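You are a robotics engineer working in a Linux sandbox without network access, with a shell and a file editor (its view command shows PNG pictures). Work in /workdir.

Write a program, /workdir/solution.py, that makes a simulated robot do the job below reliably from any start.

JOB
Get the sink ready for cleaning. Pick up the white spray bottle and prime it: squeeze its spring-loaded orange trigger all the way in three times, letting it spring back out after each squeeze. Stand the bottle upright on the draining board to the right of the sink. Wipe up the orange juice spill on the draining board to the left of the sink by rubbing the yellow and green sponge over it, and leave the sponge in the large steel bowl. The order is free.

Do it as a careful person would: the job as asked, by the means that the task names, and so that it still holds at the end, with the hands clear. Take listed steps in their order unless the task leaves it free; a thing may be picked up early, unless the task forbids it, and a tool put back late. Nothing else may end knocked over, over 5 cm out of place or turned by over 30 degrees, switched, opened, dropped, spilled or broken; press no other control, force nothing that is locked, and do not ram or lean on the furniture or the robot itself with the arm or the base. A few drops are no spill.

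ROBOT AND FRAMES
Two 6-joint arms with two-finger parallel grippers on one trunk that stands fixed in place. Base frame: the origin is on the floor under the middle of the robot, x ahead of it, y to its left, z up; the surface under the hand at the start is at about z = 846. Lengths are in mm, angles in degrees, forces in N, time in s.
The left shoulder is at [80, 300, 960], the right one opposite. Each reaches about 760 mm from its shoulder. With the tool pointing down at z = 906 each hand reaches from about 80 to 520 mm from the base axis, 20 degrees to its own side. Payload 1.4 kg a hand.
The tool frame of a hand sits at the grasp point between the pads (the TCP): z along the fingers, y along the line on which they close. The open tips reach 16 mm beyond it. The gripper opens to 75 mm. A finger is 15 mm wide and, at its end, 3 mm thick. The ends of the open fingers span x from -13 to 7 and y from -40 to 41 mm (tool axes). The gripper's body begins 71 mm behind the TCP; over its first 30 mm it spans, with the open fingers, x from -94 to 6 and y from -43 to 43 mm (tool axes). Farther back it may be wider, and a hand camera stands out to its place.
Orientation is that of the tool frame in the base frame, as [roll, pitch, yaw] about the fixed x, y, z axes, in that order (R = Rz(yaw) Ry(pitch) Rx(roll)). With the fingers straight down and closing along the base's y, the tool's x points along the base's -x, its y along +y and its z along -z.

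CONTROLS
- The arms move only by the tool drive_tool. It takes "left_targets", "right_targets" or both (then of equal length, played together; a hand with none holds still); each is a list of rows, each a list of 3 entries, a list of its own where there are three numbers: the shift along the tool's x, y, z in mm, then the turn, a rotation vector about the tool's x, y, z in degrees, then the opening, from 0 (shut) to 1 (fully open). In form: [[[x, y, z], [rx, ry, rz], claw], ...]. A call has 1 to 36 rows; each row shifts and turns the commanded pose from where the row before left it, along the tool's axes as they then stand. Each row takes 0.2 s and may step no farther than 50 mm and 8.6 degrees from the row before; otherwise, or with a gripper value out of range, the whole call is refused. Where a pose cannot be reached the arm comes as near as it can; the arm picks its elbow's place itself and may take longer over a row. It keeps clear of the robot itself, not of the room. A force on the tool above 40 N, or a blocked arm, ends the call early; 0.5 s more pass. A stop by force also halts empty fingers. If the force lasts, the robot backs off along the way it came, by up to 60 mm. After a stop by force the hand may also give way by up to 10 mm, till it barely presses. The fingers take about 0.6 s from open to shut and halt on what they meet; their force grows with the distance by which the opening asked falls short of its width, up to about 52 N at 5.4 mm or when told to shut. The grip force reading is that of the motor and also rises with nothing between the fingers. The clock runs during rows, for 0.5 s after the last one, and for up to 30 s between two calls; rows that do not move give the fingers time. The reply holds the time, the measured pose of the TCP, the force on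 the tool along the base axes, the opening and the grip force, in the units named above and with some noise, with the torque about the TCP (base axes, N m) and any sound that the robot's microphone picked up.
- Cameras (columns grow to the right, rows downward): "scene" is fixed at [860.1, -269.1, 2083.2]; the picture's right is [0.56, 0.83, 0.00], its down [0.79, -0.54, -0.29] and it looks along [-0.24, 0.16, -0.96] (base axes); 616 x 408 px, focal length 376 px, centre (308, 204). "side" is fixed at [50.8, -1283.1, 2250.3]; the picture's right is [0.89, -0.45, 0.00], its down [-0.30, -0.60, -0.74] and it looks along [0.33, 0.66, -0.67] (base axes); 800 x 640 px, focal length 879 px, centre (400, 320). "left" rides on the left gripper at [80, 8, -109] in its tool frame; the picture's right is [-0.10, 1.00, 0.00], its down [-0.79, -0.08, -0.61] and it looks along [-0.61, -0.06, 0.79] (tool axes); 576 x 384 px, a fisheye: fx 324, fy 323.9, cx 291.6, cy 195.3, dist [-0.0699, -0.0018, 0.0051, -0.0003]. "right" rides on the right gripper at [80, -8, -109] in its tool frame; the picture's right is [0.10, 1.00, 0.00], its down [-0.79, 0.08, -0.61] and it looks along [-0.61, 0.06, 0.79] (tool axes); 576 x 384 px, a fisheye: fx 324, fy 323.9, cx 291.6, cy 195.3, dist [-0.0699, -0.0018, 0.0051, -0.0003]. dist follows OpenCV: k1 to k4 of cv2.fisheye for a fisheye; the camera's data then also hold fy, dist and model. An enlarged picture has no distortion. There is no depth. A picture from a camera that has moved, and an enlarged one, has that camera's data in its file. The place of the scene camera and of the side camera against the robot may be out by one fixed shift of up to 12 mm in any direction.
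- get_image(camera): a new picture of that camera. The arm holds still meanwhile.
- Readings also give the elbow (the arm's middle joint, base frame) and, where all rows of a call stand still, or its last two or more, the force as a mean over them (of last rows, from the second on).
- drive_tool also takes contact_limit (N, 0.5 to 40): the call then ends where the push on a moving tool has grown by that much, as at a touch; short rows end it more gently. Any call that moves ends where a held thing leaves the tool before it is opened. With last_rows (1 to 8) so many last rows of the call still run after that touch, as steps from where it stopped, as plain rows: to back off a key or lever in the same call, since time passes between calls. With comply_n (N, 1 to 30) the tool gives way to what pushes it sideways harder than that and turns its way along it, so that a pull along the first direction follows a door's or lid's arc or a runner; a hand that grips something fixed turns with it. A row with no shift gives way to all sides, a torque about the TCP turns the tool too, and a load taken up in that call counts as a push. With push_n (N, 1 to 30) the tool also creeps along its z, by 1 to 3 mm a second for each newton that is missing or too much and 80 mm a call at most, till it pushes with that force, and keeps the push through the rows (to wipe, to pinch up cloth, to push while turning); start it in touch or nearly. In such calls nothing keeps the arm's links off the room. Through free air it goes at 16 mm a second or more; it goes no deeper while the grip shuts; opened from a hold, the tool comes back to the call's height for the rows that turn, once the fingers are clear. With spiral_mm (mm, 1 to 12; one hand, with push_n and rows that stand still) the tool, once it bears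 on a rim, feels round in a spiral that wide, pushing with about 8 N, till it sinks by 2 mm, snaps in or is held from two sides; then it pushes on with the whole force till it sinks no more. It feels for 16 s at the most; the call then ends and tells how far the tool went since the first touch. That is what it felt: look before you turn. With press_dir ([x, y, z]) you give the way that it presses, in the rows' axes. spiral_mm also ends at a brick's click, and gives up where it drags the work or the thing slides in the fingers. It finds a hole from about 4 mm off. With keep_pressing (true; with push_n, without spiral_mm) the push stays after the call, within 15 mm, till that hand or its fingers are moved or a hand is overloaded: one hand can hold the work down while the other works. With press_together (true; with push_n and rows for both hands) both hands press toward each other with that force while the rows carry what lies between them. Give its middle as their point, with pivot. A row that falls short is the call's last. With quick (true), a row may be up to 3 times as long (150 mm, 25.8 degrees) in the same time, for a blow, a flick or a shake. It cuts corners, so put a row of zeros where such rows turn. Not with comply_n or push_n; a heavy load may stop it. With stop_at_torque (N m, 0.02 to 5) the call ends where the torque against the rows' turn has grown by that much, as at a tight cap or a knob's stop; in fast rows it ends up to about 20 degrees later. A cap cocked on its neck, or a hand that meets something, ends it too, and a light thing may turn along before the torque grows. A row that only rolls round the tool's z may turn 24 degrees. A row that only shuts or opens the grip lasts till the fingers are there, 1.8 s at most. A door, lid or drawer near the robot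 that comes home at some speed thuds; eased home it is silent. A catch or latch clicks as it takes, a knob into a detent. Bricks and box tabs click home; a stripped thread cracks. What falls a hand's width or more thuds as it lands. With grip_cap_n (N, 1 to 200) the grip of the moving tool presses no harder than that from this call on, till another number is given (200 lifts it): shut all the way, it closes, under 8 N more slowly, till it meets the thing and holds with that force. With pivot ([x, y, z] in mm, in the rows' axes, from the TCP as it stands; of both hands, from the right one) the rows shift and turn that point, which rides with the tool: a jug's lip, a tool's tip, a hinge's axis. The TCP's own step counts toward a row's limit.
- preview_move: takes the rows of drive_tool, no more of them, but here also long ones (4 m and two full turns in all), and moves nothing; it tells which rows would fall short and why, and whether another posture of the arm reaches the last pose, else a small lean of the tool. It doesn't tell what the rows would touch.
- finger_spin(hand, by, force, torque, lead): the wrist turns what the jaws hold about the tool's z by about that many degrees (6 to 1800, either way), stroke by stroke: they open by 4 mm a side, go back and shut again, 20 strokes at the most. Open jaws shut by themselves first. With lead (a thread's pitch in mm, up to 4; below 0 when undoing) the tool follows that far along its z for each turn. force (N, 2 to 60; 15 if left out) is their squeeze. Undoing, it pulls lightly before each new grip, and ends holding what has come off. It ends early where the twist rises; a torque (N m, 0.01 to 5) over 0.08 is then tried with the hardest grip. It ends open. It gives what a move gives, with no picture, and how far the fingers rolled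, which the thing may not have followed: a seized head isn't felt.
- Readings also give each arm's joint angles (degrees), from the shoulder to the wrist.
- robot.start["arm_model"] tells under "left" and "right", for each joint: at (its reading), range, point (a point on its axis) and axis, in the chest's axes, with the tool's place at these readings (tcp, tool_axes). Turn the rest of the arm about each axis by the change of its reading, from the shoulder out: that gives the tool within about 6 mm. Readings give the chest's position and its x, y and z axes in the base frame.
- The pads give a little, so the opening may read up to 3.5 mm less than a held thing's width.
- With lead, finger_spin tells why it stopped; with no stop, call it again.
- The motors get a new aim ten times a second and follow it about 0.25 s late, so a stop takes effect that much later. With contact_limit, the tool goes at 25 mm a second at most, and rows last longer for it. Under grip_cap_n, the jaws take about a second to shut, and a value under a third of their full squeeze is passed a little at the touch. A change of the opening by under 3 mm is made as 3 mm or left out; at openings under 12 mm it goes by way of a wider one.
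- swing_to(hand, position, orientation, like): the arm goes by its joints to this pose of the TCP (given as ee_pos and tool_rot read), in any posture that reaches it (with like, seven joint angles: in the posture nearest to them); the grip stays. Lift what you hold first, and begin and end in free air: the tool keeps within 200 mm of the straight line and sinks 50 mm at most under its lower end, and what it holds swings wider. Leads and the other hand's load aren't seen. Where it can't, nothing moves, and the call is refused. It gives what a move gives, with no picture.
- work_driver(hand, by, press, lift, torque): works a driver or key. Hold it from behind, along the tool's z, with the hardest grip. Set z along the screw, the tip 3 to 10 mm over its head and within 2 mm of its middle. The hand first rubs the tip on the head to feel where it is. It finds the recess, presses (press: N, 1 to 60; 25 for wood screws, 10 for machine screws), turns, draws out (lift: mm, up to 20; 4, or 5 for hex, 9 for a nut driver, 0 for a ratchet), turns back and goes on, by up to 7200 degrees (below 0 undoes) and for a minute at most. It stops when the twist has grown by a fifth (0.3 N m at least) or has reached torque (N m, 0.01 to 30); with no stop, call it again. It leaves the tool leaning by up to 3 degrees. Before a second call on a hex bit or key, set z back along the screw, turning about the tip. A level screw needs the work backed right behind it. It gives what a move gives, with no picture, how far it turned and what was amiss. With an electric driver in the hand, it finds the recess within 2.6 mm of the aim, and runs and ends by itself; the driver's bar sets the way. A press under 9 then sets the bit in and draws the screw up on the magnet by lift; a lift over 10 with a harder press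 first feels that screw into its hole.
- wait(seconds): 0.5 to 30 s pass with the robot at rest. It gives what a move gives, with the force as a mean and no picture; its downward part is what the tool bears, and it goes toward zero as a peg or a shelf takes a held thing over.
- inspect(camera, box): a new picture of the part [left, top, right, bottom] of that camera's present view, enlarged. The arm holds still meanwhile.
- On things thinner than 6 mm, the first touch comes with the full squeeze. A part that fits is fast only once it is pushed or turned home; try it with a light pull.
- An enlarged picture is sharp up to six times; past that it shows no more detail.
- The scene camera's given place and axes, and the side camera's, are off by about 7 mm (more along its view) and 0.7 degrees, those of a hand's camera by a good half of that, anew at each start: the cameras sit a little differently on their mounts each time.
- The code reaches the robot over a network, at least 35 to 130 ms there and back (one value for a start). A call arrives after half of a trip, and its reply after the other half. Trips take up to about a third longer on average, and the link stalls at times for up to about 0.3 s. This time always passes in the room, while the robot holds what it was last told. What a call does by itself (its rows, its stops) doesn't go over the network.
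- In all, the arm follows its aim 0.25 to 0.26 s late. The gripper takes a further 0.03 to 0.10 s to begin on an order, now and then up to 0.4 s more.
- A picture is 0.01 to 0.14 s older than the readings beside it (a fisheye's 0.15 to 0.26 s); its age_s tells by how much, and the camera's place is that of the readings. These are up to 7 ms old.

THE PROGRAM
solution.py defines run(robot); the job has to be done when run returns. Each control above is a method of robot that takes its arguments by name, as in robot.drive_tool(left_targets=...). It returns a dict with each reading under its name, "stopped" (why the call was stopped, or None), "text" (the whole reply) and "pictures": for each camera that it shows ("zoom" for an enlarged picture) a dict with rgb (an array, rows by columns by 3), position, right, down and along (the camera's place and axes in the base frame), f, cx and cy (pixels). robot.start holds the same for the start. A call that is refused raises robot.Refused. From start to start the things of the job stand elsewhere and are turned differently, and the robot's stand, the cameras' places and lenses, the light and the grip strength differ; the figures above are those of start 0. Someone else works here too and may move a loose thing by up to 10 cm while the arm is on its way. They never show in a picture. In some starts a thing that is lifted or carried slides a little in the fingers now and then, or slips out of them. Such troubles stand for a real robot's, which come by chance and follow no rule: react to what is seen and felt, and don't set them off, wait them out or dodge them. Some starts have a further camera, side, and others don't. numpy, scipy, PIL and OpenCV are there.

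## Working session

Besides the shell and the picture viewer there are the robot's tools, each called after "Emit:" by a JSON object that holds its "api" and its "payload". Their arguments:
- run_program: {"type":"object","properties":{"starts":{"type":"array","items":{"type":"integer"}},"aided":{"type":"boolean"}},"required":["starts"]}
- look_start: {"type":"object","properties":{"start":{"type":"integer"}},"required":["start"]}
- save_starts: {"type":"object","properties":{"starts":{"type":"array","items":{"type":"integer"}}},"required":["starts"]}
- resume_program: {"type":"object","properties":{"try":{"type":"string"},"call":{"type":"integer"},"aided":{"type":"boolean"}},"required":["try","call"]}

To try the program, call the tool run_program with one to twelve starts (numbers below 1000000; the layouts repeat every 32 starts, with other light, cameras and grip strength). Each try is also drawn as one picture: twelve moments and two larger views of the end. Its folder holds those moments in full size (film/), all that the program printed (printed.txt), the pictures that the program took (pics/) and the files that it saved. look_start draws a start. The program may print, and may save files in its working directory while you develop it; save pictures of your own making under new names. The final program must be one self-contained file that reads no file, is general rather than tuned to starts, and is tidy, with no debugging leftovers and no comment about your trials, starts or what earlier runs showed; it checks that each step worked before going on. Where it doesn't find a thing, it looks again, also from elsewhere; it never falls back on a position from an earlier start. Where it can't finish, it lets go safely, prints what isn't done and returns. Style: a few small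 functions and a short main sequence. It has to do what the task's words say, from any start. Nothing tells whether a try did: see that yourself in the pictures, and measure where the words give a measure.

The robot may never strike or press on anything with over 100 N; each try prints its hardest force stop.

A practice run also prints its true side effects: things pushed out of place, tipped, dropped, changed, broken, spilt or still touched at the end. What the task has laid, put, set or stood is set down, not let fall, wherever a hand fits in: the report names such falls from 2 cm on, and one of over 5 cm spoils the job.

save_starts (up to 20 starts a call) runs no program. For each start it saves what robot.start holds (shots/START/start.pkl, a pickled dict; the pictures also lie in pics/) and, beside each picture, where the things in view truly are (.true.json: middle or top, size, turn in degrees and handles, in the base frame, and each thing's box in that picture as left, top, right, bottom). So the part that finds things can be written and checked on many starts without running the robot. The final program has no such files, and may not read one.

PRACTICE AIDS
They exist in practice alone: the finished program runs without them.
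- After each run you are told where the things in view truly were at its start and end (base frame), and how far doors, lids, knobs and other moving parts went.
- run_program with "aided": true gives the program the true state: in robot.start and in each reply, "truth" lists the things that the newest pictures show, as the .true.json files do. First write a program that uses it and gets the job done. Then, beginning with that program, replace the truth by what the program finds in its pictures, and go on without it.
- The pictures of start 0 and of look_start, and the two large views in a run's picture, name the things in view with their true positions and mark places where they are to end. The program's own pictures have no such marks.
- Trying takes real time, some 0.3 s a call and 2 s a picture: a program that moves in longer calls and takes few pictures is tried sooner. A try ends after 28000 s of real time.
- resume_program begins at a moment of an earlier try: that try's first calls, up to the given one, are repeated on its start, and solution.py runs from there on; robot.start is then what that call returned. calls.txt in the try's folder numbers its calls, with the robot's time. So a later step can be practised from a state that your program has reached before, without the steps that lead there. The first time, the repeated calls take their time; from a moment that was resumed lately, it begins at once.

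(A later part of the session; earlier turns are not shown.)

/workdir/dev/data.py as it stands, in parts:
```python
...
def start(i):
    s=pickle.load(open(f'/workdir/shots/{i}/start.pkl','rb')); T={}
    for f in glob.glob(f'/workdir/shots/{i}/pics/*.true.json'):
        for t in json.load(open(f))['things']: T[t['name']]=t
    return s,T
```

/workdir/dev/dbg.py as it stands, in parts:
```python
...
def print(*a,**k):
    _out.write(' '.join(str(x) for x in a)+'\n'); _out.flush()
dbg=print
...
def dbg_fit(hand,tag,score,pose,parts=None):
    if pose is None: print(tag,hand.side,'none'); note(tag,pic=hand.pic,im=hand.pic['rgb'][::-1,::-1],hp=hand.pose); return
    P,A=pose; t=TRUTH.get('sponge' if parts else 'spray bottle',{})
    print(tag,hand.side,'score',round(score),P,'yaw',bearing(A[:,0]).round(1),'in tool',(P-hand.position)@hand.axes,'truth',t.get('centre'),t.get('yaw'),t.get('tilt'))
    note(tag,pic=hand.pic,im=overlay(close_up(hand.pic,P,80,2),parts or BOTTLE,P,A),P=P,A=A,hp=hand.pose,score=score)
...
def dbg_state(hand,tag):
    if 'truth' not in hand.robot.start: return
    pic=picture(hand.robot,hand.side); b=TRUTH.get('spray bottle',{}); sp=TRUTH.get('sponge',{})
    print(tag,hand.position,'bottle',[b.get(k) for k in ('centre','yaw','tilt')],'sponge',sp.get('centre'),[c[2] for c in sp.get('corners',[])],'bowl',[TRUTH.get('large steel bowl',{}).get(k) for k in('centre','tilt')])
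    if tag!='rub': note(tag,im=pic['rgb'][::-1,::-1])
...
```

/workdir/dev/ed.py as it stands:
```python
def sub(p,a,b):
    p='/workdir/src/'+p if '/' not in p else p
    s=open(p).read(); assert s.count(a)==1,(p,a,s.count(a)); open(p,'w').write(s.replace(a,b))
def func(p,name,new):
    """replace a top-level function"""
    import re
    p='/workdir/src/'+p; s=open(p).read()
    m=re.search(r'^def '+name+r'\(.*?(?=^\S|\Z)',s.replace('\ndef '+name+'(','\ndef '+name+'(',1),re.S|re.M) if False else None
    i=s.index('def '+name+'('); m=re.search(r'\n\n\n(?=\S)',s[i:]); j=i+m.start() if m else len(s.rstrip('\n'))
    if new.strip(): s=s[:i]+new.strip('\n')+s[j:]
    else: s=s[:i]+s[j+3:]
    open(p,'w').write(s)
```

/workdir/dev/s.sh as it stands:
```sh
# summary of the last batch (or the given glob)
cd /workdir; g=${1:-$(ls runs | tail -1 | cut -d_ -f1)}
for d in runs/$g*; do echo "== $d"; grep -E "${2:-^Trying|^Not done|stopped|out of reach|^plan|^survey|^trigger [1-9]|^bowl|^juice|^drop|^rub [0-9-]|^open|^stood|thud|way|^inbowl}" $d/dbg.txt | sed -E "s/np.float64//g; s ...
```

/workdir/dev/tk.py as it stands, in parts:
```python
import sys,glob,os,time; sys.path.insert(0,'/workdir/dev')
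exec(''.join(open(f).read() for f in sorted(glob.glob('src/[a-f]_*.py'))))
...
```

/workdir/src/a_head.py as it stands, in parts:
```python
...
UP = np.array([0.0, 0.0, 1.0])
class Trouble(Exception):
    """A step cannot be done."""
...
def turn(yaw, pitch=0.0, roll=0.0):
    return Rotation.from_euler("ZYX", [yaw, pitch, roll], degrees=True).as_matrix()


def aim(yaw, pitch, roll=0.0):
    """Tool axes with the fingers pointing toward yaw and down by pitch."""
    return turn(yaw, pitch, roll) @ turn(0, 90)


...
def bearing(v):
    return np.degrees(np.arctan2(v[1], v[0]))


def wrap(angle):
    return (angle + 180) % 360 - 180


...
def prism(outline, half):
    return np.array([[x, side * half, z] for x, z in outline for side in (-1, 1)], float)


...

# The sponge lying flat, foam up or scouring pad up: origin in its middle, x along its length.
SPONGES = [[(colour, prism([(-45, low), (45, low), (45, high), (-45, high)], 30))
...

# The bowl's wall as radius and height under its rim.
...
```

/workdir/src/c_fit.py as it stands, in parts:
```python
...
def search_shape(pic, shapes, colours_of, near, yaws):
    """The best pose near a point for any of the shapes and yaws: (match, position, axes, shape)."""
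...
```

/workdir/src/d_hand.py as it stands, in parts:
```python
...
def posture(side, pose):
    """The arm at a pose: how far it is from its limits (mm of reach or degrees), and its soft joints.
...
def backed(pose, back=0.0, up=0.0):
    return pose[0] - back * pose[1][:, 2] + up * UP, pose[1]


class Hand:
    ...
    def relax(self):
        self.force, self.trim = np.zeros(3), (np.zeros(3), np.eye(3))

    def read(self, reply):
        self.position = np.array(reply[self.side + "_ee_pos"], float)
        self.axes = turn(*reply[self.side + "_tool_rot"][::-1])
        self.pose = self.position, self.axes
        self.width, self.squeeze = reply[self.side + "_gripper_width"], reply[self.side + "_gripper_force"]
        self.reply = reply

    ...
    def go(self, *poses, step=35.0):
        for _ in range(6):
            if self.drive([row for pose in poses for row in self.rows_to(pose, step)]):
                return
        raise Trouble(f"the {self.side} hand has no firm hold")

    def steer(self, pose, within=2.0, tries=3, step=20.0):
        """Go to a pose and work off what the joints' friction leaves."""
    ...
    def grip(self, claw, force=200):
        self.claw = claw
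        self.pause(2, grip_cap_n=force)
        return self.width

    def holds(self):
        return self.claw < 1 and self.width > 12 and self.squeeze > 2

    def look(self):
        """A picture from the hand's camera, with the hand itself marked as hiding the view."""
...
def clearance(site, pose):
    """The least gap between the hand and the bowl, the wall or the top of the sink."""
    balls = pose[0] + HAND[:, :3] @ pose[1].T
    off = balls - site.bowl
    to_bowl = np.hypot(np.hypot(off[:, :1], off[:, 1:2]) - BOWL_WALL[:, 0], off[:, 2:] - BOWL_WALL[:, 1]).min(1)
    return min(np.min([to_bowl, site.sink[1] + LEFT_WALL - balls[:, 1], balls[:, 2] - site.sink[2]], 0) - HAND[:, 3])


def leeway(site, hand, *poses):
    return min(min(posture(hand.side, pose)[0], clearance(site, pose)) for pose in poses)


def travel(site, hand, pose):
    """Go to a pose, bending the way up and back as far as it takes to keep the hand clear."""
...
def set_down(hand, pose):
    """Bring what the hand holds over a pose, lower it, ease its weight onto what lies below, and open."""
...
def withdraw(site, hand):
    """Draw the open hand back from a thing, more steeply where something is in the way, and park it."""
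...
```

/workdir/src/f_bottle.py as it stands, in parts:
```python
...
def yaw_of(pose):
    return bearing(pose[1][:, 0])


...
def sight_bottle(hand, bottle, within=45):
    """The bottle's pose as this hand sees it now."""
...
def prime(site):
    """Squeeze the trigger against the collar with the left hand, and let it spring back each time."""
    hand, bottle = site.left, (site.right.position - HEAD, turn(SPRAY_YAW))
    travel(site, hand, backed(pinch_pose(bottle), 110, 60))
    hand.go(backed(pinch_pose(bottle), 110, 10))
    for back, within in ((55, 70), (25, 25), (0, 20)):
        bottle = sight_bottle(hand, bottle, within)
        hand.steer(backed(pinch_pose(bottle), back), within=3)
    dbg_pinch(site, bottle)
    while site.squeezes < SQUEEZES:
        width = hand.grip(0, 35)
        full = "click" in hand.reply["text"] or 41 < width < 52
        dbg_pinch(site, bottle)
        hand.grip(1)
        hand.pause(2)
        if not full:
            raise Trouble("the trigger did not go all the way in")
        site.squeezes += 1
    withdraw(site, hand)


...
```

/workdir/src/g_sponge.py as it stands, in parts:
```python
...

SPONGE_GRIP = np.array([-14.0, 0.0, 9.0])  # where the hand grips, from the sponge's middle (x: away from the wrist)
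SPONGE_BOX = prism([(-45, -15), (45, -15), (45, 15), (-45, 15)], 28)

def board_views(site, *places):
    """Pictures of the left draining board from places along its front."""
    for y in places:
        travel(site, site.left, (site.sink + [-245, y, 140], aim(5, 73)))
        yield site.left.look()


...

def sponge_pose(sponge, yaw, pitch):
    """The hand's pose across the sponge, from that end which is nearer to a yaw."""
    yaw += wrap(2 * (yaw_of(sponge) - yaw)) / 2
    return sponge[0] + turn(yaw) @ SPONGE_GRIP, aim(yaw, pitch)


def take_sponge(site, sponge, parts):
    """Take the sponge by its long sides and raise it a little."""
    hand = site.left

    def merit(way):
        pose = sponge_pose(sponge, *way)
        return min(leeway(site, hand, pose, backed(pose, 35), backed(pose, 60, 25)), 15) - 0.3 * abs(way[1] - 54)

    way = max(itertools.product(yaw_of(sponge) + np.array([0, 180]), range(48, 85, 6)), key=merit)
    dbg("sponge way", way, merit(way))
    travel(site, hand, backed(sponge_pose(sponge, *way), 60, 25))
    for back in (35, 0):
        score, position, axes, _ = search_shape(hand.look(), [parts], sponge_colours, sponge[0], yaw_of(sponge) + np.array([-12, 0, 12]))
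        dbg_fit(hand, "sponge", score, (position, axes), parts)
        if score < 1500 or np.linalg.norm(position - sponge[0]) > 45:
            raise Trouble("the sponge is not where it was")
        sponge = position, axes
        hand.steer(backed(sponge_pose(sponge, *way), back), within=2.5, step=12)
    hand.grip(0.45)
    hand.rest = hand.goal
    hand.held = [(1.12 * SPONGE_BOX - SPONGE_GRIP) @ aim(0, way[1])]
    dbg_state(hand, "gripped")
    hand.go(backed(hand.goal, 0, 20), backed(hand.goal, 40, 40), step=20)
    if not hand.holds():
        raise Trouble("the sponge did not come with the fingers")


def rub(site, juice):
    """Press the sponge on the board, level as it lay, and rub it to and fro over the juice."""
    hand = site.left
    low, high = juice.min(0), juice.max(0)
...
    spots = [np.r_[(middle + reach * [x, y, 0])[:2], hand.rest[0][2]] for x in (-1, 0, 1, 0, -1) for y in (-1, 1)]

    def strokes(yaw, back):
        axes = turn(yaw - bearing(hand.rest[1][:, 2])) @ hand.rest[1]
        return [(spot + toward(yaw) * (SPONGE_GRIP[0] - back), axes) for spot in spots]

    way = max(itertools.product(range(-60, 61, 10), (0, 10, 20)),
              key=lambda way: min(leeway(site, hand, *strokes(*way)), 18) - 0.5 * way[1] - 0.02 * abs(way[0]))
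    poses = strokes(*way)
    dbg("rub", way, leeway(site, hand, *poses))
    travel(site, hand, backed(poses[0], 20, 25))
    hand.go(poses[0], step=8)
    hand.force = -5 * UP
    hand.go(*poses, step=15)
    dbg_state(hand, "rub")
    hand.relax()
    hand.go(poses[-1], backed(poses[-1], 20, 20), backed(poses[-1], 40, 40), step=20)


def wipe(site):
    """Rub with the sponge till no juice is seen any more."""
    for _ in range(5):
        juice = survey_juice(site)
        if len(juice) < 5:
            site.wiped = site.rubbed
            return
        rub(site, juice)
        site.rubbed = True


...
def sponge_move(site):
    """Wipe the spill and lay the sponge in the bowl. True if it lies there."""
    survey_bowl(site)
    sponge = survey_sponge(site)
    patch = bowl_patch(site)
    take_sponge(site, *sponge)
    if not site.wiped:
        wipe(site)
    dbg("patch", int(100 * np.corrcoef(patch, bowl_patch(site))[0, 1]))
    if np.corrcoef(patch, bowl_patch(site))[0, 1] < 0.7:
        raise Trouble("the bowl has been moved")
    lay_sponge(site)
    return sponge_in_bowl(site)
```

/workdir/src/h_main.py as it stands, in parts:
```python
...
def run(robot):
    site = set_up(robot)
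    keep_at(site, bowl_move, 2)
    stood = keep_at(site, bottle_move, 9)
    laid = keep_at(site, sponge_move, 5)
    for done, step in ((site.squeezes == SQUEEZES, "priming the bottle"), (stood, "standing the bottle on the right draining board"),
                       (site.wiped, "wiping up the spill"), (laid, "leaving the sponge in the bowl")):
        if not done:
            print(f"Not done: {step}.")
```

```bash
cd /workdir; python3 - <<'E'
import sys; sys.path.insert(0,'/workdir/dev')
from ed import *
sub('a_head.py','''# The sponge lying flat, foam up or scouring pad up: origin in its middle, x along its length.
SPONGES = [[(colour, prism([(-45, low), (45, low), (45, high), (-45, high)], 30))
            for colour, low, high in (("yellow", -15 * up, 7 * up), ("green", 7 * up, 15 * up))] for up in (1, -1)]
''','''# The sponge on each of its four long sides: origin in its middle, x along its length.
SPONGES = [[(colour, prism([(-45, low), (45, low), (45, high), (-45, high)], 30) @ turn(0, 0, roll))
            for colour, low, high in (("yellow", -15, 7), ("green", 7, 15))] for roll in (0, 90, 180, 270)]
''')
sub('f_bottle.py','''    for back, within in ((55, 70), (25, 25), (0, 20)):
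        bottle = sight_bottle(hand, bottle, within)
''','''    yaws = []
    for back, within in ((55, 70), (25, 25), (0, 20)):
        bottle = sight_bottle(hand, bottle, within)
        yaws.append(yaw_of(bottle))
        bottle = bottle[0], turn(np.median(yaws))
''')
g='g_sponge.py'
s=open('src/'+g).read(); i=s.index('SPONGE_GRIP = '); j=s.index('\n\n\ndef board_views')
open('src/'+g,'w').write(s[:i]+'SPONGE_FORCE = 6.0  # N, of the fingers\nRUB_FORCE = 5.0  # N, on the board'+s[j:])
func(g,'sponge_pose','''
def sponge_pose(middle, yaw, pitch, slide, lean=0):
    """The hand's pose across the sponge: slid along it from its middle, and leaning to one side."""
    return middle + turn(yaw) @ [slide, 0, 9], turn(yaw, 0, lean) @ aim(0, pitch)


def handy(pitch, slide):
    """Whether the sponge stands out far enough from the hand to get under the bowl's rim."""
    return pitch < 65 and slide < 5


def plan_sponge(site, sponge):
    """The yaw, pitch, slide and lean of a grip that has room between bowl and wall."""
    def merit(grip):
        _, pitch, slide, lean = grip
        pose = sponge_pose(sponge[0], *grip)
        way = pose, backed(pose, 35), backed(pose, 60, 15)
        room = min(14, *(min(2 * posture("left", one)[0], clearance(site, one)) for one in way))
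        return room + 7 * handy(pitch, slide) - 0.1 * abs(pitch - 54) - 0.1 * abs(slide + 14) - 0.4 * abs(lean)

    return max(itertools.product(yaw_of(sponge) + np.array([0, 180]), (48, 54, 60, 70, 80, 90, 100), (-26, -14, 0, 14), (0, -6, 6, -12, 12)), key=merit)
''')
func(g,'take_sponge','''
def take_sponge(site, sponge, parts):
    """Take the sponge by its long sides and raise it a little; gives the height at which it lay, and the pitch and slide."""
    hand = site.left
    yaw, pitch, slide, lean = plan_sponge(site, sponge)
    dbg("sponge way", int(wrap(yaw)), pitch, slide, lean, int(clearance(site, sponge_pose(sponge[0], yaw, pitch, slide, lean))))
    travel(site, hand, backed(sponge_pose(sponge[0], yaw, pitch, slide, lean), 60, 15))
    for back in (35, 0):
        score, position, axes, _ = search_shape(hand.look(), [parts], sponge_colours, sponge[0], yaw_of(sponge) + np.array([-12, 0, 12]))
        dbg_fit(hand, "sponge", score, (position, axes), parts)
        if score < 1000 or np.linalg.norm(position - sponge[0]) > 45:
            raise Trouble("the sponge is not where it was")
        sponge, yaw = (position, axes), yaw + wrap(bearing(axes[:, 0]) - yaw_of(sponge))
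        hand.steer(backed(sponge_pose(position, yaw, pitch, slide, lean), back), within=2.5, step=12)
    hand.grip(0, SPONGE_FORCE)
    hand.rest = hand.goal
    hand.held = [(1.08 * np.vstack([corners for _, corners in parts]) - [slide, 0, 9]) @ aim(0, pitch)]
    dbg_state(hand, "gripped")
    hand.go(backed(hand.goal, 15, 10), backed(hand.goal, 50, 25), step=20)
    if not hand.holds():
        raise Trouble("the sponge did not come with the fingers")
    return position[2], pitch, slide


def shift_sponge(site, height, pitch, slide):
    """Lay the sponge where the next grip has room."""
    poses = [sponge_pose(np.r_[site.sink[:2] + [-220, 425], height], yaw, pitch, slide) for yaw in range(-10, 41, 10)]
    pose = max(poses, key=lambda pose: leeway(site, site.left, pose, backed(pose, 0, 30)))
    dbg("shift", leeway(site, site.left, pose, backed(pose, 0, 30)))
    travel(site, site.left, backed(pose, 0, 30))
    set_down(site.left, pose)
    withdraw(site, site.left)
''')
func(g,'rub','''
def rub(site, juice, height, pitch, slide):
    """Press the sponge on the board and rub it to and fro over the juice."""
    hand = site.left
    low, high = juice.min(0), juice.max(0)
    middle, reach = (low + high) / 2, np.maximum((high - low) / 2 - [22, 5, 0], [5, 22, 0])
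    spots = [np.r_[(middle + reach * [x, y, 0])[:2], height] for x in (-1, 0, 1, 0, -1) for y in (-1, 1)]

    def strokes(yaw, back):
        return [sponge_pose(spot, yaw, pitch, slide - back) for spot in spots]

    way = max(itertools.product(range(-60, 61, 10), (0, 10, 20)),
              key=lambda way: min(leeway(site, hand, *strokes(*way)), 18) - 0.5 * way[1] - 0.02 * abs(way[0]))
    poses = strokes(*way)
    dbg("rub", way, leeway(site, hand, *poses))
    travel(site, hand, backed(poses[0], 20, 25))
    hand.go(poses[0], step=8)
    hand.force = -RUB_FORCE * UP
    hand.go(*poses, step=15)
    dbg_state(hand, "rub")
    hand.relax()
    hand.go(poses[-1], backed(poses[-1], 20, 20), backed(poses[-1], 40, 40), step=20)
''')
sub(g,'def wipe(site):','def wipe(site, grip):')
sub(g,'rub(site, juice)\n','rub(site, juice, *grip)\n')
sub(g,'''    take_sponge(site, *sponge)
    if not site.wiped:
        wipe(site)
''','''    grip = take_sponge(site, *sponge)
    if not handy(*grip[1:]):
        shift_sponge(site, *grip)
        return False
    if not site.wiped:
        wipe(site, grip)
''')
sub('h_main.py','sponge_move, 5','sponge_move, 7')
E
sh dev/build.sh; cat > /tmp/t.py <<'E'
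import glob,numpy as np,sys,time
exec(''.join(open(f).read() for f in sorted(glob.glob('/workdir/src/[a-g]_*.py')))); dbg=print
sys.path.insert(0,'/workdir/dev'); from data import start
for i in range(31):
    s,T=start(i); sp=T['sponge']; S=np.array(T['right draining board']['top'])+[0,385,0]; C=np.array(sp['corners']); e=max(C[1]-C[0],C[2]-C[1],key=np.linalg.norm)
    site=SimpleNamespace(sink=S,left=SimpleNamespace(side='left'),bowl=np.array(T['large steel bowl']['centre'])+[0,0,73]); P=np.array(sp['centre'])+[0,0,4]; Y=bearing(e)
    g=plan_sponge(site,(P,turn(Y))); pose=sponge_pose(P,*g); way=pose, backed(pose, 35), backed(pose, 60, 15)
    x=''
    if not handy(*g[1:3]):
        poses = [sponge_pose(np.r_[site.sink[:2] + [-220, 425], 867], yaw, *g[1:3]) for yaw in range(-10, 41, 10)]
        x=[round(leeway(site, site.left, pose, backed(pose, 0, 30))) for pose in poses]
    print(i,round(wrap(g[0])),*g[1:],'|',round(min(posture('left',q)[0] for q in way)),round(min(clearance(site,q) for q in way)),x,end=';  ')
E
python3 /tmp/t.py
```

```text
0 16 54 -14 0 | 41 41 ;  1 89 54 -14 0 | 16 31 ;  2 76 54 -14 -6 | 51 15 ;  3 73 54 -14 -12 | 38 18 ;  4 93 54 -14 -6 | 39 17 ;  5 86 54 -14 -6 | 37 21 ;  6 66 54 -14 0 | 41 19 ;  7 99 54 -14 -6 | 38 14 ;  8 98 54 -14 -12 | 37 9 ;  9 120 80 -14 -12 | 28 17 [12, 19, 11, 5, 0, -1];  10 44 54 -14 0 | 35 19 ;  11 103 60 0 -12 | 26 13 ;  12 -24 60 -14 12 | 44 18 ;  13 101 60 -14 0 | 17 17 ;  14 -12 54 -14 0 | 45 48 ;  15 7 54 -14 0 | 35 47 ;  16 -8 54 -14 0 | 39 29 ;  17 105 54 -14 -6 | 24 18 ;  18 36 54 -14 0 | 35 19 ;  19 92 54 -14 0 | 22 21 ;  20 -11 54 -14 0 | 45 45 ;  21 -54 60 0 12 | 37 10 ;  22 -13 54 -14 0 | 44 44 ;  23 38 54 -14 0 | 38 20 ;  24 -1 54 -14 0 | 49 37 ;  25 39 54 -14 0 | 49 25 ;  26 67 48 -26 0 | 44 14 ;  27 67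 54 -14 0 | 51 19 ;  28 26 54 -14 0 | 44 32 ;  29 130 90 -14 -12 | 25 14 [2, 9, 2, -3, -5, -5];  30 39 54 -14 0 | 31 26 ;  
```

```bash
cd /workdir; ls; wc -l src/*.py dev/dbg.py solution.py; cat dev/build.sh dev/r.sh
```

```text
__pycache__
dev
pics
runs
shots
solution.py
src
start0
    97 src/a_head.py
    88 src/b_cam.py
   107 src/c_fit.py
   225 src/d_hand.py
    81 src/e_find.py
   177 src/f_bottle.py
   217 src/g_sponge.py
    49 src/h_main.py
    61 dev/dbg.py
  1102 solution.py
  2204 total
cd /workdir; cat src/[a-y]_*.py dev/dbg.py $1 > solution.py; python3 -m py_compile solution.py
cd /workdir; g=$1
sh dev/s.sh $g '^Trying|^Not done|^plan|^juice [1-9]|^rub \(|^drop|^inbowl|stopped|out of reach|^trigger|^patch [0-8]|^sponge way' 120 | grep -vE "^trigger (20|-0|0) " | sed -E 's/approached as far as the arm can//; s/ \(1 is at the shoulder\)//; s/ mm2.*//' | uniq | tr '\n' '|' | sed 's/== /\n/g'; echo
grep -E "^(down|open)" runs/$g*/dbg.txt | sed -E "s/bottle.*sponge//; s/\.0//g; s/runs.[0-9]*_//; s/dbg.txt//; s/(\[[^]]*\]) +(\[[^]]*\]) \[[^]]*\]/\1 \2/" | paste - - | sed -E 's/\tstart[0-9]+\/:open \[[^]]*\]/ open/'
```

```bash
cd /workdir; cat src/a_head.py src/b_cam.py src/c_fit.py src/d_hand.py
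```

```text
"""Prime the spray bottle, stand it on the right draining board, wipe up the spill, sponge into the bowl.

Lengths are in mm and angles in degrees. The arms' readings are a few degrees off, so every
grasp is steered by what the hand's own camera sees of the thing.
"""
import itertools
from contextlib import suppress
from types import SimpleNamespace

import cv2
import numpy as np
from scipy import ndimage
from scipy.optimize import minimize
from scipy.spatial.transform import Rotation

UP = np.array([0.0, 0.0, 1.0])


class Trouble(Exception):
    """A step cannot be done."""


# ---------------------------------------------------------------- geometry

def turn(yaw, pitch=0.0, roll=0.0):
    return Rotation.from_euler("ZYX", [yaw, pitch, roll], degrees=True).as_matrix()


def aim(yaw, pitch, roll=0.0):
    """Tool axes with the fingers pointing toward yaw and down by pitch."""
    return turn(yaw, pitch, roll) @ turn(0, 90)


def toward(yaw):
    return turn(yaw)[:, 0]


def bearing(v):
    return np.degrees(np.arctan2(v[1], v[0]))


def wrap(angle):
    return (angle + 180) % 360 - 180


def unit(v):
    return v / np.linalg.norm(v, axis=-1, keepdims=True)


def prism(outline, half):
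    return np.array([[x, side * half, z] for x, z in outline for side in (-1, 1)], float)


def drum(*rings, count=20):
    t = np.linspace(0, 2 * np.pi, count, endpoint=False)
    return np.vstack([np.c_[a * np.cos(t), b * np.sin(t), z + 0 * t] for z, a, b in rings])


# ---------------------------------------------------------------- shapes of the things

# The bottle as convex parts: origin in the collar, x toward the nozzle.
BOTTLE = [
    ("white", drum((-100, 48, 26), (-48.5, 18.5, 18.5))),
    ("white", drum((-48.5, 18.5, 18.5), (-36, 14, 14))),
    ("white", drum((-36, 14, 14), (-9.5, 14, 14))),
    ("orange", drum((-9.5, 16.4, 16.4), (9.5, 16.4, 16.4))),
    ("orange", drum((9.5, 11, 11), (21, 11, 11))),
    ("white", prism([(-38, 21), (-32.5, 42.5), (-25, 49.5), (40, 51.5), (43, 49), (43, 31), (9, 21)], 12.3)),
    ("white", prism([(-42, 11), (-34, 8.5), (-14.5, 21), (-38, 21)], 11.6)),
    ("orange", prism([(43, 35), (43, 49), (57.5, 49), (57.5, 35)], 7.6)),
    ("orange", prism([(31.5, 28), (39, 30), (46, 4.5), (39.5, 3.5)], 6.6)),
    ("orange", prism([(39.5, 3.5), (46, 4.5), (44, -17.5), (38.5, -17.5)], 6.6)),
]
COLLAR = 220.0  # the collar's height over the bottle's foot
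BOTTLE_WEIGHT = 7.5  # N

# The sponge on each of its four long sides: origin in its middle, x along its length.
SPONGES = [[(colour, prism([(-45, low), (45, low), (45, high), (-45, high)], 30) @ turn(0, 0, roll))
            for colour, low, high in (("yellow", -15, 7), ("green", 7, 15))] for roll in (0, 90, 180, 270)]

# The bowl's wall as radius and height under its rim.
BOWL = np.array([(0, -141), (83, -141), (122, -116), (146, -86), (161, -52), (172, -10), (203, 0)], float)
BOWL_WALL = np.linspace(BOWL[:-1], BOWL[1:], 8).reshape(-1, 2)

# The face of a finger that grips, as x and z of the tool.
FINGER = np.array([(7, 12), (2, 16), (-5, 15), (-37, -28), (-94, -60), (7, -60)], float)

# Balls that cover the hand: x, y, z of the tool and radius.
HAND = np.array([(87, 0, -120, 24), (50, 0, -122, 10), (15, 0, -122, 10), (-44, 0, -120, 32), (-44, 0, -170, 36),
                 (-85, 0, -170, 34), (-44, 0, -235, 36)]
                + [(x, side * y, z, r) for side in (-1, 1)
                   for x, y, z, r in ((-14, 44, -72, 23), (-45, 44, -72, 23), (-76, 44, -72, 23), (-25, 46, -38, 14))], float)

# The sink, from the middle of its basin at the height of the draining boards.
BASIN_DEPTH = 151.0
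LEFT_WALL = 605.0
BOWL_RIM = 145.0


# ---------------------------------------------------------------- pictures

def balanced(rgb):
    """The picture without its colour cast; most of what the cameras see is grey."""
    pixels = cv2.blur(rgb, (5, 5))[::4, ::4].reshape(-1, 3) + 1.0
    pixels = np.vstack([pixels[(pixels.min(1) > 30) & (pixels.max(1) < 240)], np.ones(3)])
    return np.uint8(np.clip(rgb / np.median(pixels / pixels.mean(1, keepdims=True), 0), 0, 255))


def picture(robot, camera):
    pic = dict(robot.get_image(camera=camera)["pictures"][camera])
    pic["rgb"] = balanced(pic["rgb"])
    pic["seen"] = np.pad(np.ones(np.subtract(pic["rgb"].shape[:2], 2), np.float32), 1)
    return pic


def project(pic, points):
    d = points - pic["position"]
    x, y, z = d @ pic["right"], d @ pic["down"], d @ pic["along"]
    if pic.get("model") == "fisheye":
        r = np.hypot(x, y) + 1e-9
        t = np.arctan2(r, z)
        scale = t * np.polyval([*pic["dist"][::-1], 1], t * t) / r
    else:
        scale = 1 / np.maximum(z, 1.0)
    return np.stack([pic["cx"] + pic["f"] * x * scale, pic["cy"] + pic.get("fy", pic["f"]) * y * scale], -1)


def sample(pic, points, image=None):
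    """What the picture shows at a grid of points in the room."""
    uv = project(pic, points).astype(np.float32)
    return cv2.remap(pic["rgb"] if image is None else image, uv[..., 0], uv[..., 1], cv2.INTER_LINEAR,
                     borderMode=cv2.BORDER_REPLICATE)


def close_up(pic, point, half=100, scale=1.5):
    """An upright, undistorted cut-out round a point, with scale pixels to the mm there."""
    along = unit(point - pic["position"])
    right = unit(np.cross(along, UP))
    down = np.cross(along, right)
    steps = np.arange(-half * scale, half * scale + 1) / scale
    grid = point + steps[None, :, None] * right + steps[:, None, None] * down
    return dict(rgb=sample(pic, grid), seen=sample(pic, grid, pic["seen"]), position=pic["position"],
                right=right, down=down, along=along, cx=half * scale, cy=half * scale,
                f=scale * np.linalg.norm(point - pic["position"]), scale=scale)


def top_view(pic, middle, half, step):
    """The picture laid on the level plane through a point; its grid holds each pixel's place."""
    grid = middle + lattice((*half, 0), step).reshape(2 * half[0] // step + 1, -1, 3)
    return dict(rgb=sample(pic, grid), seen=sample(pic, grid, pic["seen"]), grid=grid)


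def ramp(value, low, high):
    return np.clip((value - low) / (high - low), 0, 1)


def hsv(rgb):
    smooth = cv2.GaussianBlur(rgb.astype(np.float32), (0, 0), 0.7) + 2
    hue, sat, val = cv2.split(cv2.cvtColor(smooth / 257, cv2.COLOR_RGB2HSV))
    return wrap(hue), sat, val


def bottle_colours(view):
    """For each telling colour of a thing, how much a pixel speaks for it (+) or against it (-)."""
    hue, sat, val = hsv(view["rgb"])
    orange = ramp(sat, 0.38, 0.66) * ramp(abs(hue - 18), 21, 15) * ramp(val, 0.05, 0.09)
    return {"orange": (2 * orange - 1) * view["seen"]}


def sponge_colours(view):
    hue, sat, val = hsv(view["rgb"])
    green = ramp(sat, 0.07, 0.15) * ramp(abs(hue - 125), 45, 30) * ramp(val, 0.06, 0.11)
    yellow = ramp(sat, 0.28, 0.42) * ramp(abs(hue - 54), 18, 12) * ramp(val, 0.2, 0.35)
    return {"green": (2 * green - 1) * view["seen"], "yellow": 0.6 * (2 * yellow - 1) * view["seen"]}


def draw(view, parts, position, axes):
    """A picture of a shape: each pixel holds 1 + the number of the part that it shows."""
    eye = (view["position"] - position) @ axes
    canvas = np.zeros(view["rgb"].shape[:2], np.uint8)
    gaps = [np.linalg.norm(np.clip(eye, corners.min(0), corners.max(0)) - eye) for _, corners in parts]
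    for k in np.argsort(gaps)[::-1]:
        outline = project(view, position + parts[k][1] @ axes.T)
        cv2.fillConvexPoly(canvas, cv2.convexHull(np.int32(outline * 16)), int(k) + 1, shift=4)
    return canvas


def numbers(parts, name):
    return [k + 1 for k, (colour, _) in enumerate(parts) if colour == name]


def contours(view):
    """How much each pixel speaks for an outline running through it."""
    light = np.log(cv2.GaussianBlur(view["rgb"].astype(np.float32), (0, 0), 0.5 * view["scale"] + 0.3) + 10)
    slope = np.sqrt((np.square(np.gradient(light, axis=(0, 1))).sum(0)).max(2)) * view["scale"]
    strength = slope / (slope + 0.08)
    return (strength - cv2.GaussianBlur(strength, (0, 0), 3 * view["scale"])) * cv2.erode(view["seen"], np.ones((5, 5)))


def agreement(view, parts, colours, outlines, position, axes):
    """The area (mm2) on which a shape and the picture agree, less that on which they differ."""
    canvas = draw(view, parts, position, axes)
    rim = cv2.morphologyEx(np.minimum(canvas, 1), cv2.MORPH_GRADIENT, cv2.getStructuringElement(cv2.MORPH_CROSS, (3, 3)))
    total = 2.0 * view["scale"] * cv2.sumElems(cv2.copyTo(outlines, rim))[0]
    for name, votes in colours.items():
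        table = np.zeros(256, np.uint8)
        table[numbers(parts, name)] = 1
        total += cv2.sumElems(cv2.copyTo(votes, cv2.LUT(canvas, table)))[0]
    return total / view["scale"] ** 2


def descend(cost, size, steps, tries):
    best = np.zeros(size)
    for step in steps:
        simplex = np.vstack([best, best + step * np.eye(size)])
        found = minimize(cost, best, method="Nelder-Mead",
                         options=dict(initial_simplex=simplex, maxfev=tries, xatol=0.1, fatol=1e9))
        best = found.x
    return best


def fit_shape(view, parts, colours, position, axes, steps=(8, 3, 1.5), tries=250):
    """Shift, turn and lean a shape till it matches the picture."""
    shifts = np.array([view["right"], view["down"], 3 * view["along"]])
    level, outlines = np.cross(UP, view["right"]), contours(view)

    def pose(v):
        return position + v[:3] @ shifts, Rotation.from_rotvec(v[4] * level, degrees=True).as_matrix() @ axes @ turn(2 * v[3])

    def cost(v):
        return 0.3 * v[4] ** 2 - agreement(view, parts, colours, outlines, *pose(v))

    best = descend(cost, 5, steps, tries)
    return -cost(best), *pose(best)


def slide(view, parts, colours, position, axes):
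    """The shape shifted across the picture to where it matches best, with that match."""
    canvas = draw(view, parts, position, axes)
    votes = sum(cv2.filter2D(np.maximum(colours[name], -0.3), -1, np.float32(np.isin(canvas, numbers(parts, name))),
                             borderType=cv2.BORDER_CONSTANT) for name in colours)
    _, best, _, (column, row) = cv2.minMaxLoc(votes)
    shift = (column - view["cx"]) * view["right"] + (row - view["cy"]) * view["down"]
    return best / view["scale"] ** 2, position + shift * np.linalg.norm(position - view["position"]) / view["f"]


def search_shape(pic, shapes, colours_of, near, yaws):
    """The best pose near a point for any of the shapes and yaws: (match, position, axes, shape)."""
    view = close_up(pic, near, 120, 0.8)
    colours = colours_of(view)
    rough = [(*slide(view, parts, colours, near + share * (near - pic["position"]), turn(yaw)), turn(yaw), parts)
             for parts in shapes for yaw in yaws for share in (-0.24, -0.12, 0, 0.12)]
    rough.sort(key=lambda found: -found[0])
    fine = [(*fit_shape(view, parts, colours, position, axes, (6,), 150), parts) for _, position, axes, parts in rough[:6]]
    _, position, axes, parts = max(fine, key=lambda found: found[0])
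    view = close_up(pic, position, 80, 2.5)
    return *fit_shape(view, parts, colours_of(view), position, axes, (3, 1.5)), parts


def edge(start, end, across, count):
    """Pairs of points along a line, one on its brighter side and one on its darker side."""
    line = np.linspace(start, end, count)
    return np.stack([line + across, line - across], 1)


def lattice(half, step):
    return np.array(list(itertools.product(*[np.arange(-h, h + s / 2, s) for h, s in np.broadcast(half, step)])))


def brightness(pic):
    light = np.log(cv2.GaussianBlur(pic["rgb"].mean(2).astype(np.float32), (0, 0), 0.7) + 10)
    return np.where(pic["seen"] < 0.5, np.float32("nan"), light)


def straddle(pic, light, pairs, shifts, signed=True):
    """For each shift, how well pairs of points straddle edges in the picture (0 to 1).

    A shift is x, y, z and, if there are five numbers, a slope along x and along y.
    """
    scores = []
    for some in np.array_split(shifts, len(shifts) // 2000 + 1):
        moved = pairs + some[:, None, None, :3]
        if some.shape[1] == 5:
            moved[..., 2] += (some[:, 3:] @ pairs[:, 0, :2].T)[..., None]
        step = np.nan_to_num(sample(pic, moved[:, :, 0], light) - sample(pic, moved[:, :, 1], light))
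        scores.extend(np.tanh(3 * (step if signed else abs(step))).mean(1))
    return np.array(scores)


def match_edges(pic, pairs, shifts):
    scores = straddle(pic, brightness(pic), pairs, shifts)
    return shifts[np.argmax(scores)], scores.max()


# ---------------------------------------------------------------- the arms

def posture(side, pose):
    """The arm at a pose: how far it is from its limits (mm of reach or degrees), and its soft joints.

    The joints are listed from the hand inward, each as a point, an axis and a stiffness (N m / rad).
    """
    position, axes = pose
    base, wrist = np.array([60, 300 if side == "left" else -300, 960]), position - axes @ [43.6, 0, 166.5]
    plane = turn(bearing(wrist - base))
    x, y, z = (plane.T @ axes).T
    link = np.arctan2(-z[2], z[0])
    across = -np.array([np.sin(link), 0, np.cos(link)])
    shoulder, carpus = base + 20 * plane[:, 0], wrist - 74 * plane @ [np.cos(link), 0, -np.sin(link)]
    out, _, up = (carpus - shoulder) @ plane
    upper, fore, span = 264.0, 252.3, np.hypot(out, up)
    rise = np.arctan2(up, out) + np.arccos(np.clip((upper**2 + span**2 - fore**2) / (2 * upper * span), -1, 1))
    bend = np.pi - np.arccos(np.clip((upper**2 + fore**2 - span**2) / (2 * upper * fore), -1, 1))
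    elbow = shoulder + upper * plane @ [np.cos(rise), 0, np.sin(rise)]
    pitch, yaw, roll, bend = np.degrees([link + rise - bend, np.arcsin(z[1]), np.arctan2(across @ y, across @ x), bend])
    slack = min(upper + fore - span, 88 - abs(pitch - 13.8), 75 - abs(yaw), 118 - abs(roll), 150 - bend)
    return slack, [(wrist, axes[:, 2], 10), (wrist, plane @ across, 10), (carpus, plane[:, 1], 10),
                   (elbow, plane[:, 1], 80), (shoulder, plane[:, 1], 80)]


def braced(side, pose, force):
    """The pose to command for the hand to stay at a pose while it exerts a force."""
    position, axes = pose
    for point, axis, stiffness in posture(side, pose)[1]:
        bend = Rotation.from_rotvec(axis * (axis @ np.cross(pose[0] - point, force)) / (1000 * stiffness)).as_matrix()
        position, axes = point + bend @ (position - point), bend @ axes
    return position, axes


def between(start, end, share):
    swing = Rotation.from_matrix(start[1].T @ end[1]).as_rotvec()
    return start[0] + share * (end[0] - start[0]), start[1] @ Rotation.from_rotvec(share * swing).as_matrix()


def legs(start, end, length, angle):
    """Poses along the straight way to a pose, no farther apart than a length and an angle."""
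    swing = np.degrees(Rotation.from_matrix(start[1].T @ end[1]).magnitude())
    count = int(max(np.linalg.norm(end[0] - start[0]) / length, swing / angle)) + 1
    return [between(start, end, (k + 1) / count) for k in range(count)]


def backed(pose, back=0.0, up=0.0):
    return pose[0] - back * pose[1][:, 2] + up * UP, pose[1]


class Hand:
    """An arm with its gripper. A pose is a position and the tool's axes.

    The joints are soft: the command is braced for the force that the hand is to exert,
    and trimmed by what the hand was last seen to fall short.
    """

    def __init__(self, robot, side):
        self.robot, self.side, self.claw = robot, side, 1.0
        self.lens_error, self.held, self.rest = np.zeros(3), [], None
        self.read(robot.start)
        self.command = self.goal = self.pose
        self.relax()

    def relax(self):
        self.force, self.trim = np.zeros(3), (np.zeros(3), np.eye(3))

    def read(self, reply):
        self.position = np.array(reply[self.side + "_ee_pos"], float)
        self.axes = turn(*reply[self.side + "_tool_rot"][::-1])
        self.pose = self.position, self.axes
        self.width, self.squeeze = reply[self.side + "_gripper_width"], reply[self.side + "_gripper_force"]
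        self.reply = reply

    def drive(self, rows, **options):
        """Play rows. False if they were cut short for the loss of a thing that the fingers still hold."""
        for first in range(0, len(rows), 36):
            self.read(self.robot.drive_tool(**{self.side + "_targets": rows[first:first + 36]}, **options))
            if self.reply["stopped"]:
                self.command = self.goal = self.pose
                if "left the tool" in self.reply["stopped"] and self.holds():
                    return False
                raise Trouble(f"the {self.side} hand was {self.reply['stopped']}")
            if "out of reach" in self.reply["text"]:
                self.command, self.goal = braced(self.side, self.pose, self.force), self.pose
                if self.force.any():
                    raise Trouble(f"the {self.side} hand does not reach far enough")
                break
        return True

    def pause(self, rows=1, **options):
        with suppress(Trouble):
            self.drive([[[0, 0, 0], [0, 0, 0], self.claw]] * rows, **options)

    def rows_to(self, pose, step):
        """The rows for a straight line to a pose, with step mm to a row."""
        rows = []
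        for self.goal in legs(self.goal, pose, step, step / 5):
            position, axes = braced(self.side, self.goal, self.force)
            for ahead in legs(self.command, (position + self.trim[0], self.trim[1] @ axes), min(2 * step, 48), 8):
                shift = (ahead[0] - self.command[0]) @ self.command[1]
                swing = Rotation.from_matrix(self.command[1].T @ ahead[1]).as_rotvec(degrees=True)
                rows.append([shift.tolist(), swing.tolist(), self.claw])
                self.command = ahead
        return rows

    def go(self, *poses, step=35.0):
        for _ in range(6):
            if self.drive([row for pose in poses for row in self.rows_to(pose, step)]):
                return
        raise Trouble(f"the {self.side} hand has no firm hold")

    def steer(self, pose, within=2.0, tries=3, step=20.0):
        """Go to a pose and work off what the joints' friction leaves."""
        for _ in range(tries):
            self.go(pose, step=step)
            miss = pose[0] - self.position
            if np.linalg.norm(miss) < within:
                break
            self.trim = np.clip(self.trim[0] + 0.8 * miss, -20, 20), between(self.pose, pose, 0.8)[1] @ self.axes.T @ self.trim[1]

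    def grip(self, claw, force=200):
        self.claw = claw
        self.pause(2, grip_cap_n=force)
        return self.width

    def holds(self):
        return self.claw < 1 and self.width > 12 and self.squeeze > 2

    def look(self):
        """A picture from the hand's camera, with the hand itself marked as hiding the view."""
        self.pause()
        pic = picture(self.robot, self.side)
        pic["position"] = pic["position"] + self.axes @ self.lens_error
        hull = [prism([(7, -68), (7, -90), (-94, -90), (-94, -68)], 60), *self.held]
        for side in (-1, 1):
            inner = np.insert(FINGER, 1, side * (self.width / 2 - 1), axis=1)
            hull.append(np.vstack([inner, inner + np.outer(10 - 0.33 * FINGER[:, 1], [0, side, 0])]))
        for part in hull:
            dense = np.linspace(part[:, None], part[None], 6).reshape(-1, 3)
            cv2.fillConvexPoly(pic["seen"], cv2.convexHull(np.int32(project(pic, self.position + dense @ self.axes.T))), 0)
        return pic

    def calibrate(self):
        """Find from the open fingertips how the camera sits on its mount."""
        self.pause()
        pic = picture(self.robot, self.side)
        pairs = np.vstack([line for s in (-1, 1) for line in (
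            edge([-8, 37.5 * s, 12], [-33, 37.5 * s, -23], [0, -s, 0], 15),
            edge([4, 40.5 * s, 6], [4, 50.5 * s, -23], [0, s, 0], 15),
            edge([-3, 38 * s, 14], [-1, 40 * s, 12], [1, 0, 1.5], 5))])
        shifts = lattice((8, 8), 0.4) @ np.array([[0, 1, 0], [0.83, 0, 0.56]]) @ self.axes.T
        shift, score = match_edges(pic, self.position + pairs @ self.axes.T, shifts)
        if score > 0.35:
            self.lens_error = -shift @ self.axes


def clearance(site, pose):
    """The least gap between the hand and the bowl, the wall or the top of the sink."""
    balls = pose[0] + HAND[:, :3] @ pose[1].T
    off = balls - site.bowl
    to_bowl = np.hypot(np.hypot(off[:, :1], off[:, 1:2]) - BOWL_WALL[:, 0], off[:, 2:] - BOWL_WALL[:, 1]).min(1)
    return min(np.min([to_bowl, site.sink[1] + LEFT_WALL - balls[:, 1], balls[:, 2] - site.sink[2]], 0) - HAND[:, 3])


def leeway(site, hand, *poses):
    return min(min(posture(hand.side, pose)[0], clearance(site, pose)) for pose in poses)


def travel(site, hand, pose):
    """Go to a pose, bending the way up and back as far as it takes to keep the hand clear."""
    middle = between(hand.goal, pose, 0.5)
    enough = min(20, leeway(site, hand, hand.goal, pose) - 3)

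    def merit(via):
        room = leeway(site, hand, *legs(hand.goal, via, 30, 10), *legs(via, pose, 30, 10))
        return min(room, enough) - 0.01 * np.linalg.norm(via[0] - middle[0])

    hand.go(max(((middle[0] + [x, 0, z], middle[1]) for x in (0, -50, 50) for z in (0, 50, 100)), key=merit), pose)


def park_pose(hand):
    return np.array([280, 300 if hand.side == "left" else -300, 1040]), aim(0, 60)


def park(site, hand):
    if np.linalg.norm(hand.position - park_pose(hand)[0]) > 20:
        travel(site, hand, park_pose(hand))


def set_down(hand, pose):
    """Bring what the hand holds over a pose, lower it, ease its weight onto what lies below, and open."""
    hand.rest = pose
    hand.go(backed(pose, 0, max(30, hand.goal[0][2] - pose[0][2])), step=20)
    rows = hand.rows_to(backed(pose, 0, 30), 15) + hand.rows_to(pose, 6)
    hand.relax()
    hand.drive(rows + hand.rows_to(pose, 6))
    dbg_state(hand, "landed")
    hand.go((hand.position - 2 * UP, pose[1]), step=8)
    dbg_state(hand, "stood")
    hand.grip(1)


def withdraw(site, hand):
    """Draw the open hand back from a thing, more steeply where something is in the way, and park it."""
    hand.relax()
    hand.held, hand.rest = [], None
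    hand.go(max((backed(hand.goal, 80, up) for up in (0, 50, 100)), key=lambda pose: min(clearance(site, pose), 5)), step=25)
    hand.go(backed(hand.goal, 0, 35))
    park(site, hand)


def let_go(site, hand):
    """Put back whatever a hand still holds and take the hand away."""
    hand.pause()
    if hand.holds() and hand.rest:
        with suppress(Trouble):
            set_down(hand, hand.rest)
    hand.command = hand.goal = hand.pose
    hand.grip(1)
    if np.linalg.norm(hand.position - park_pose(hand)[0]) > 20:
        with suppress(Trouble):
            withdraw(site, hand)
```

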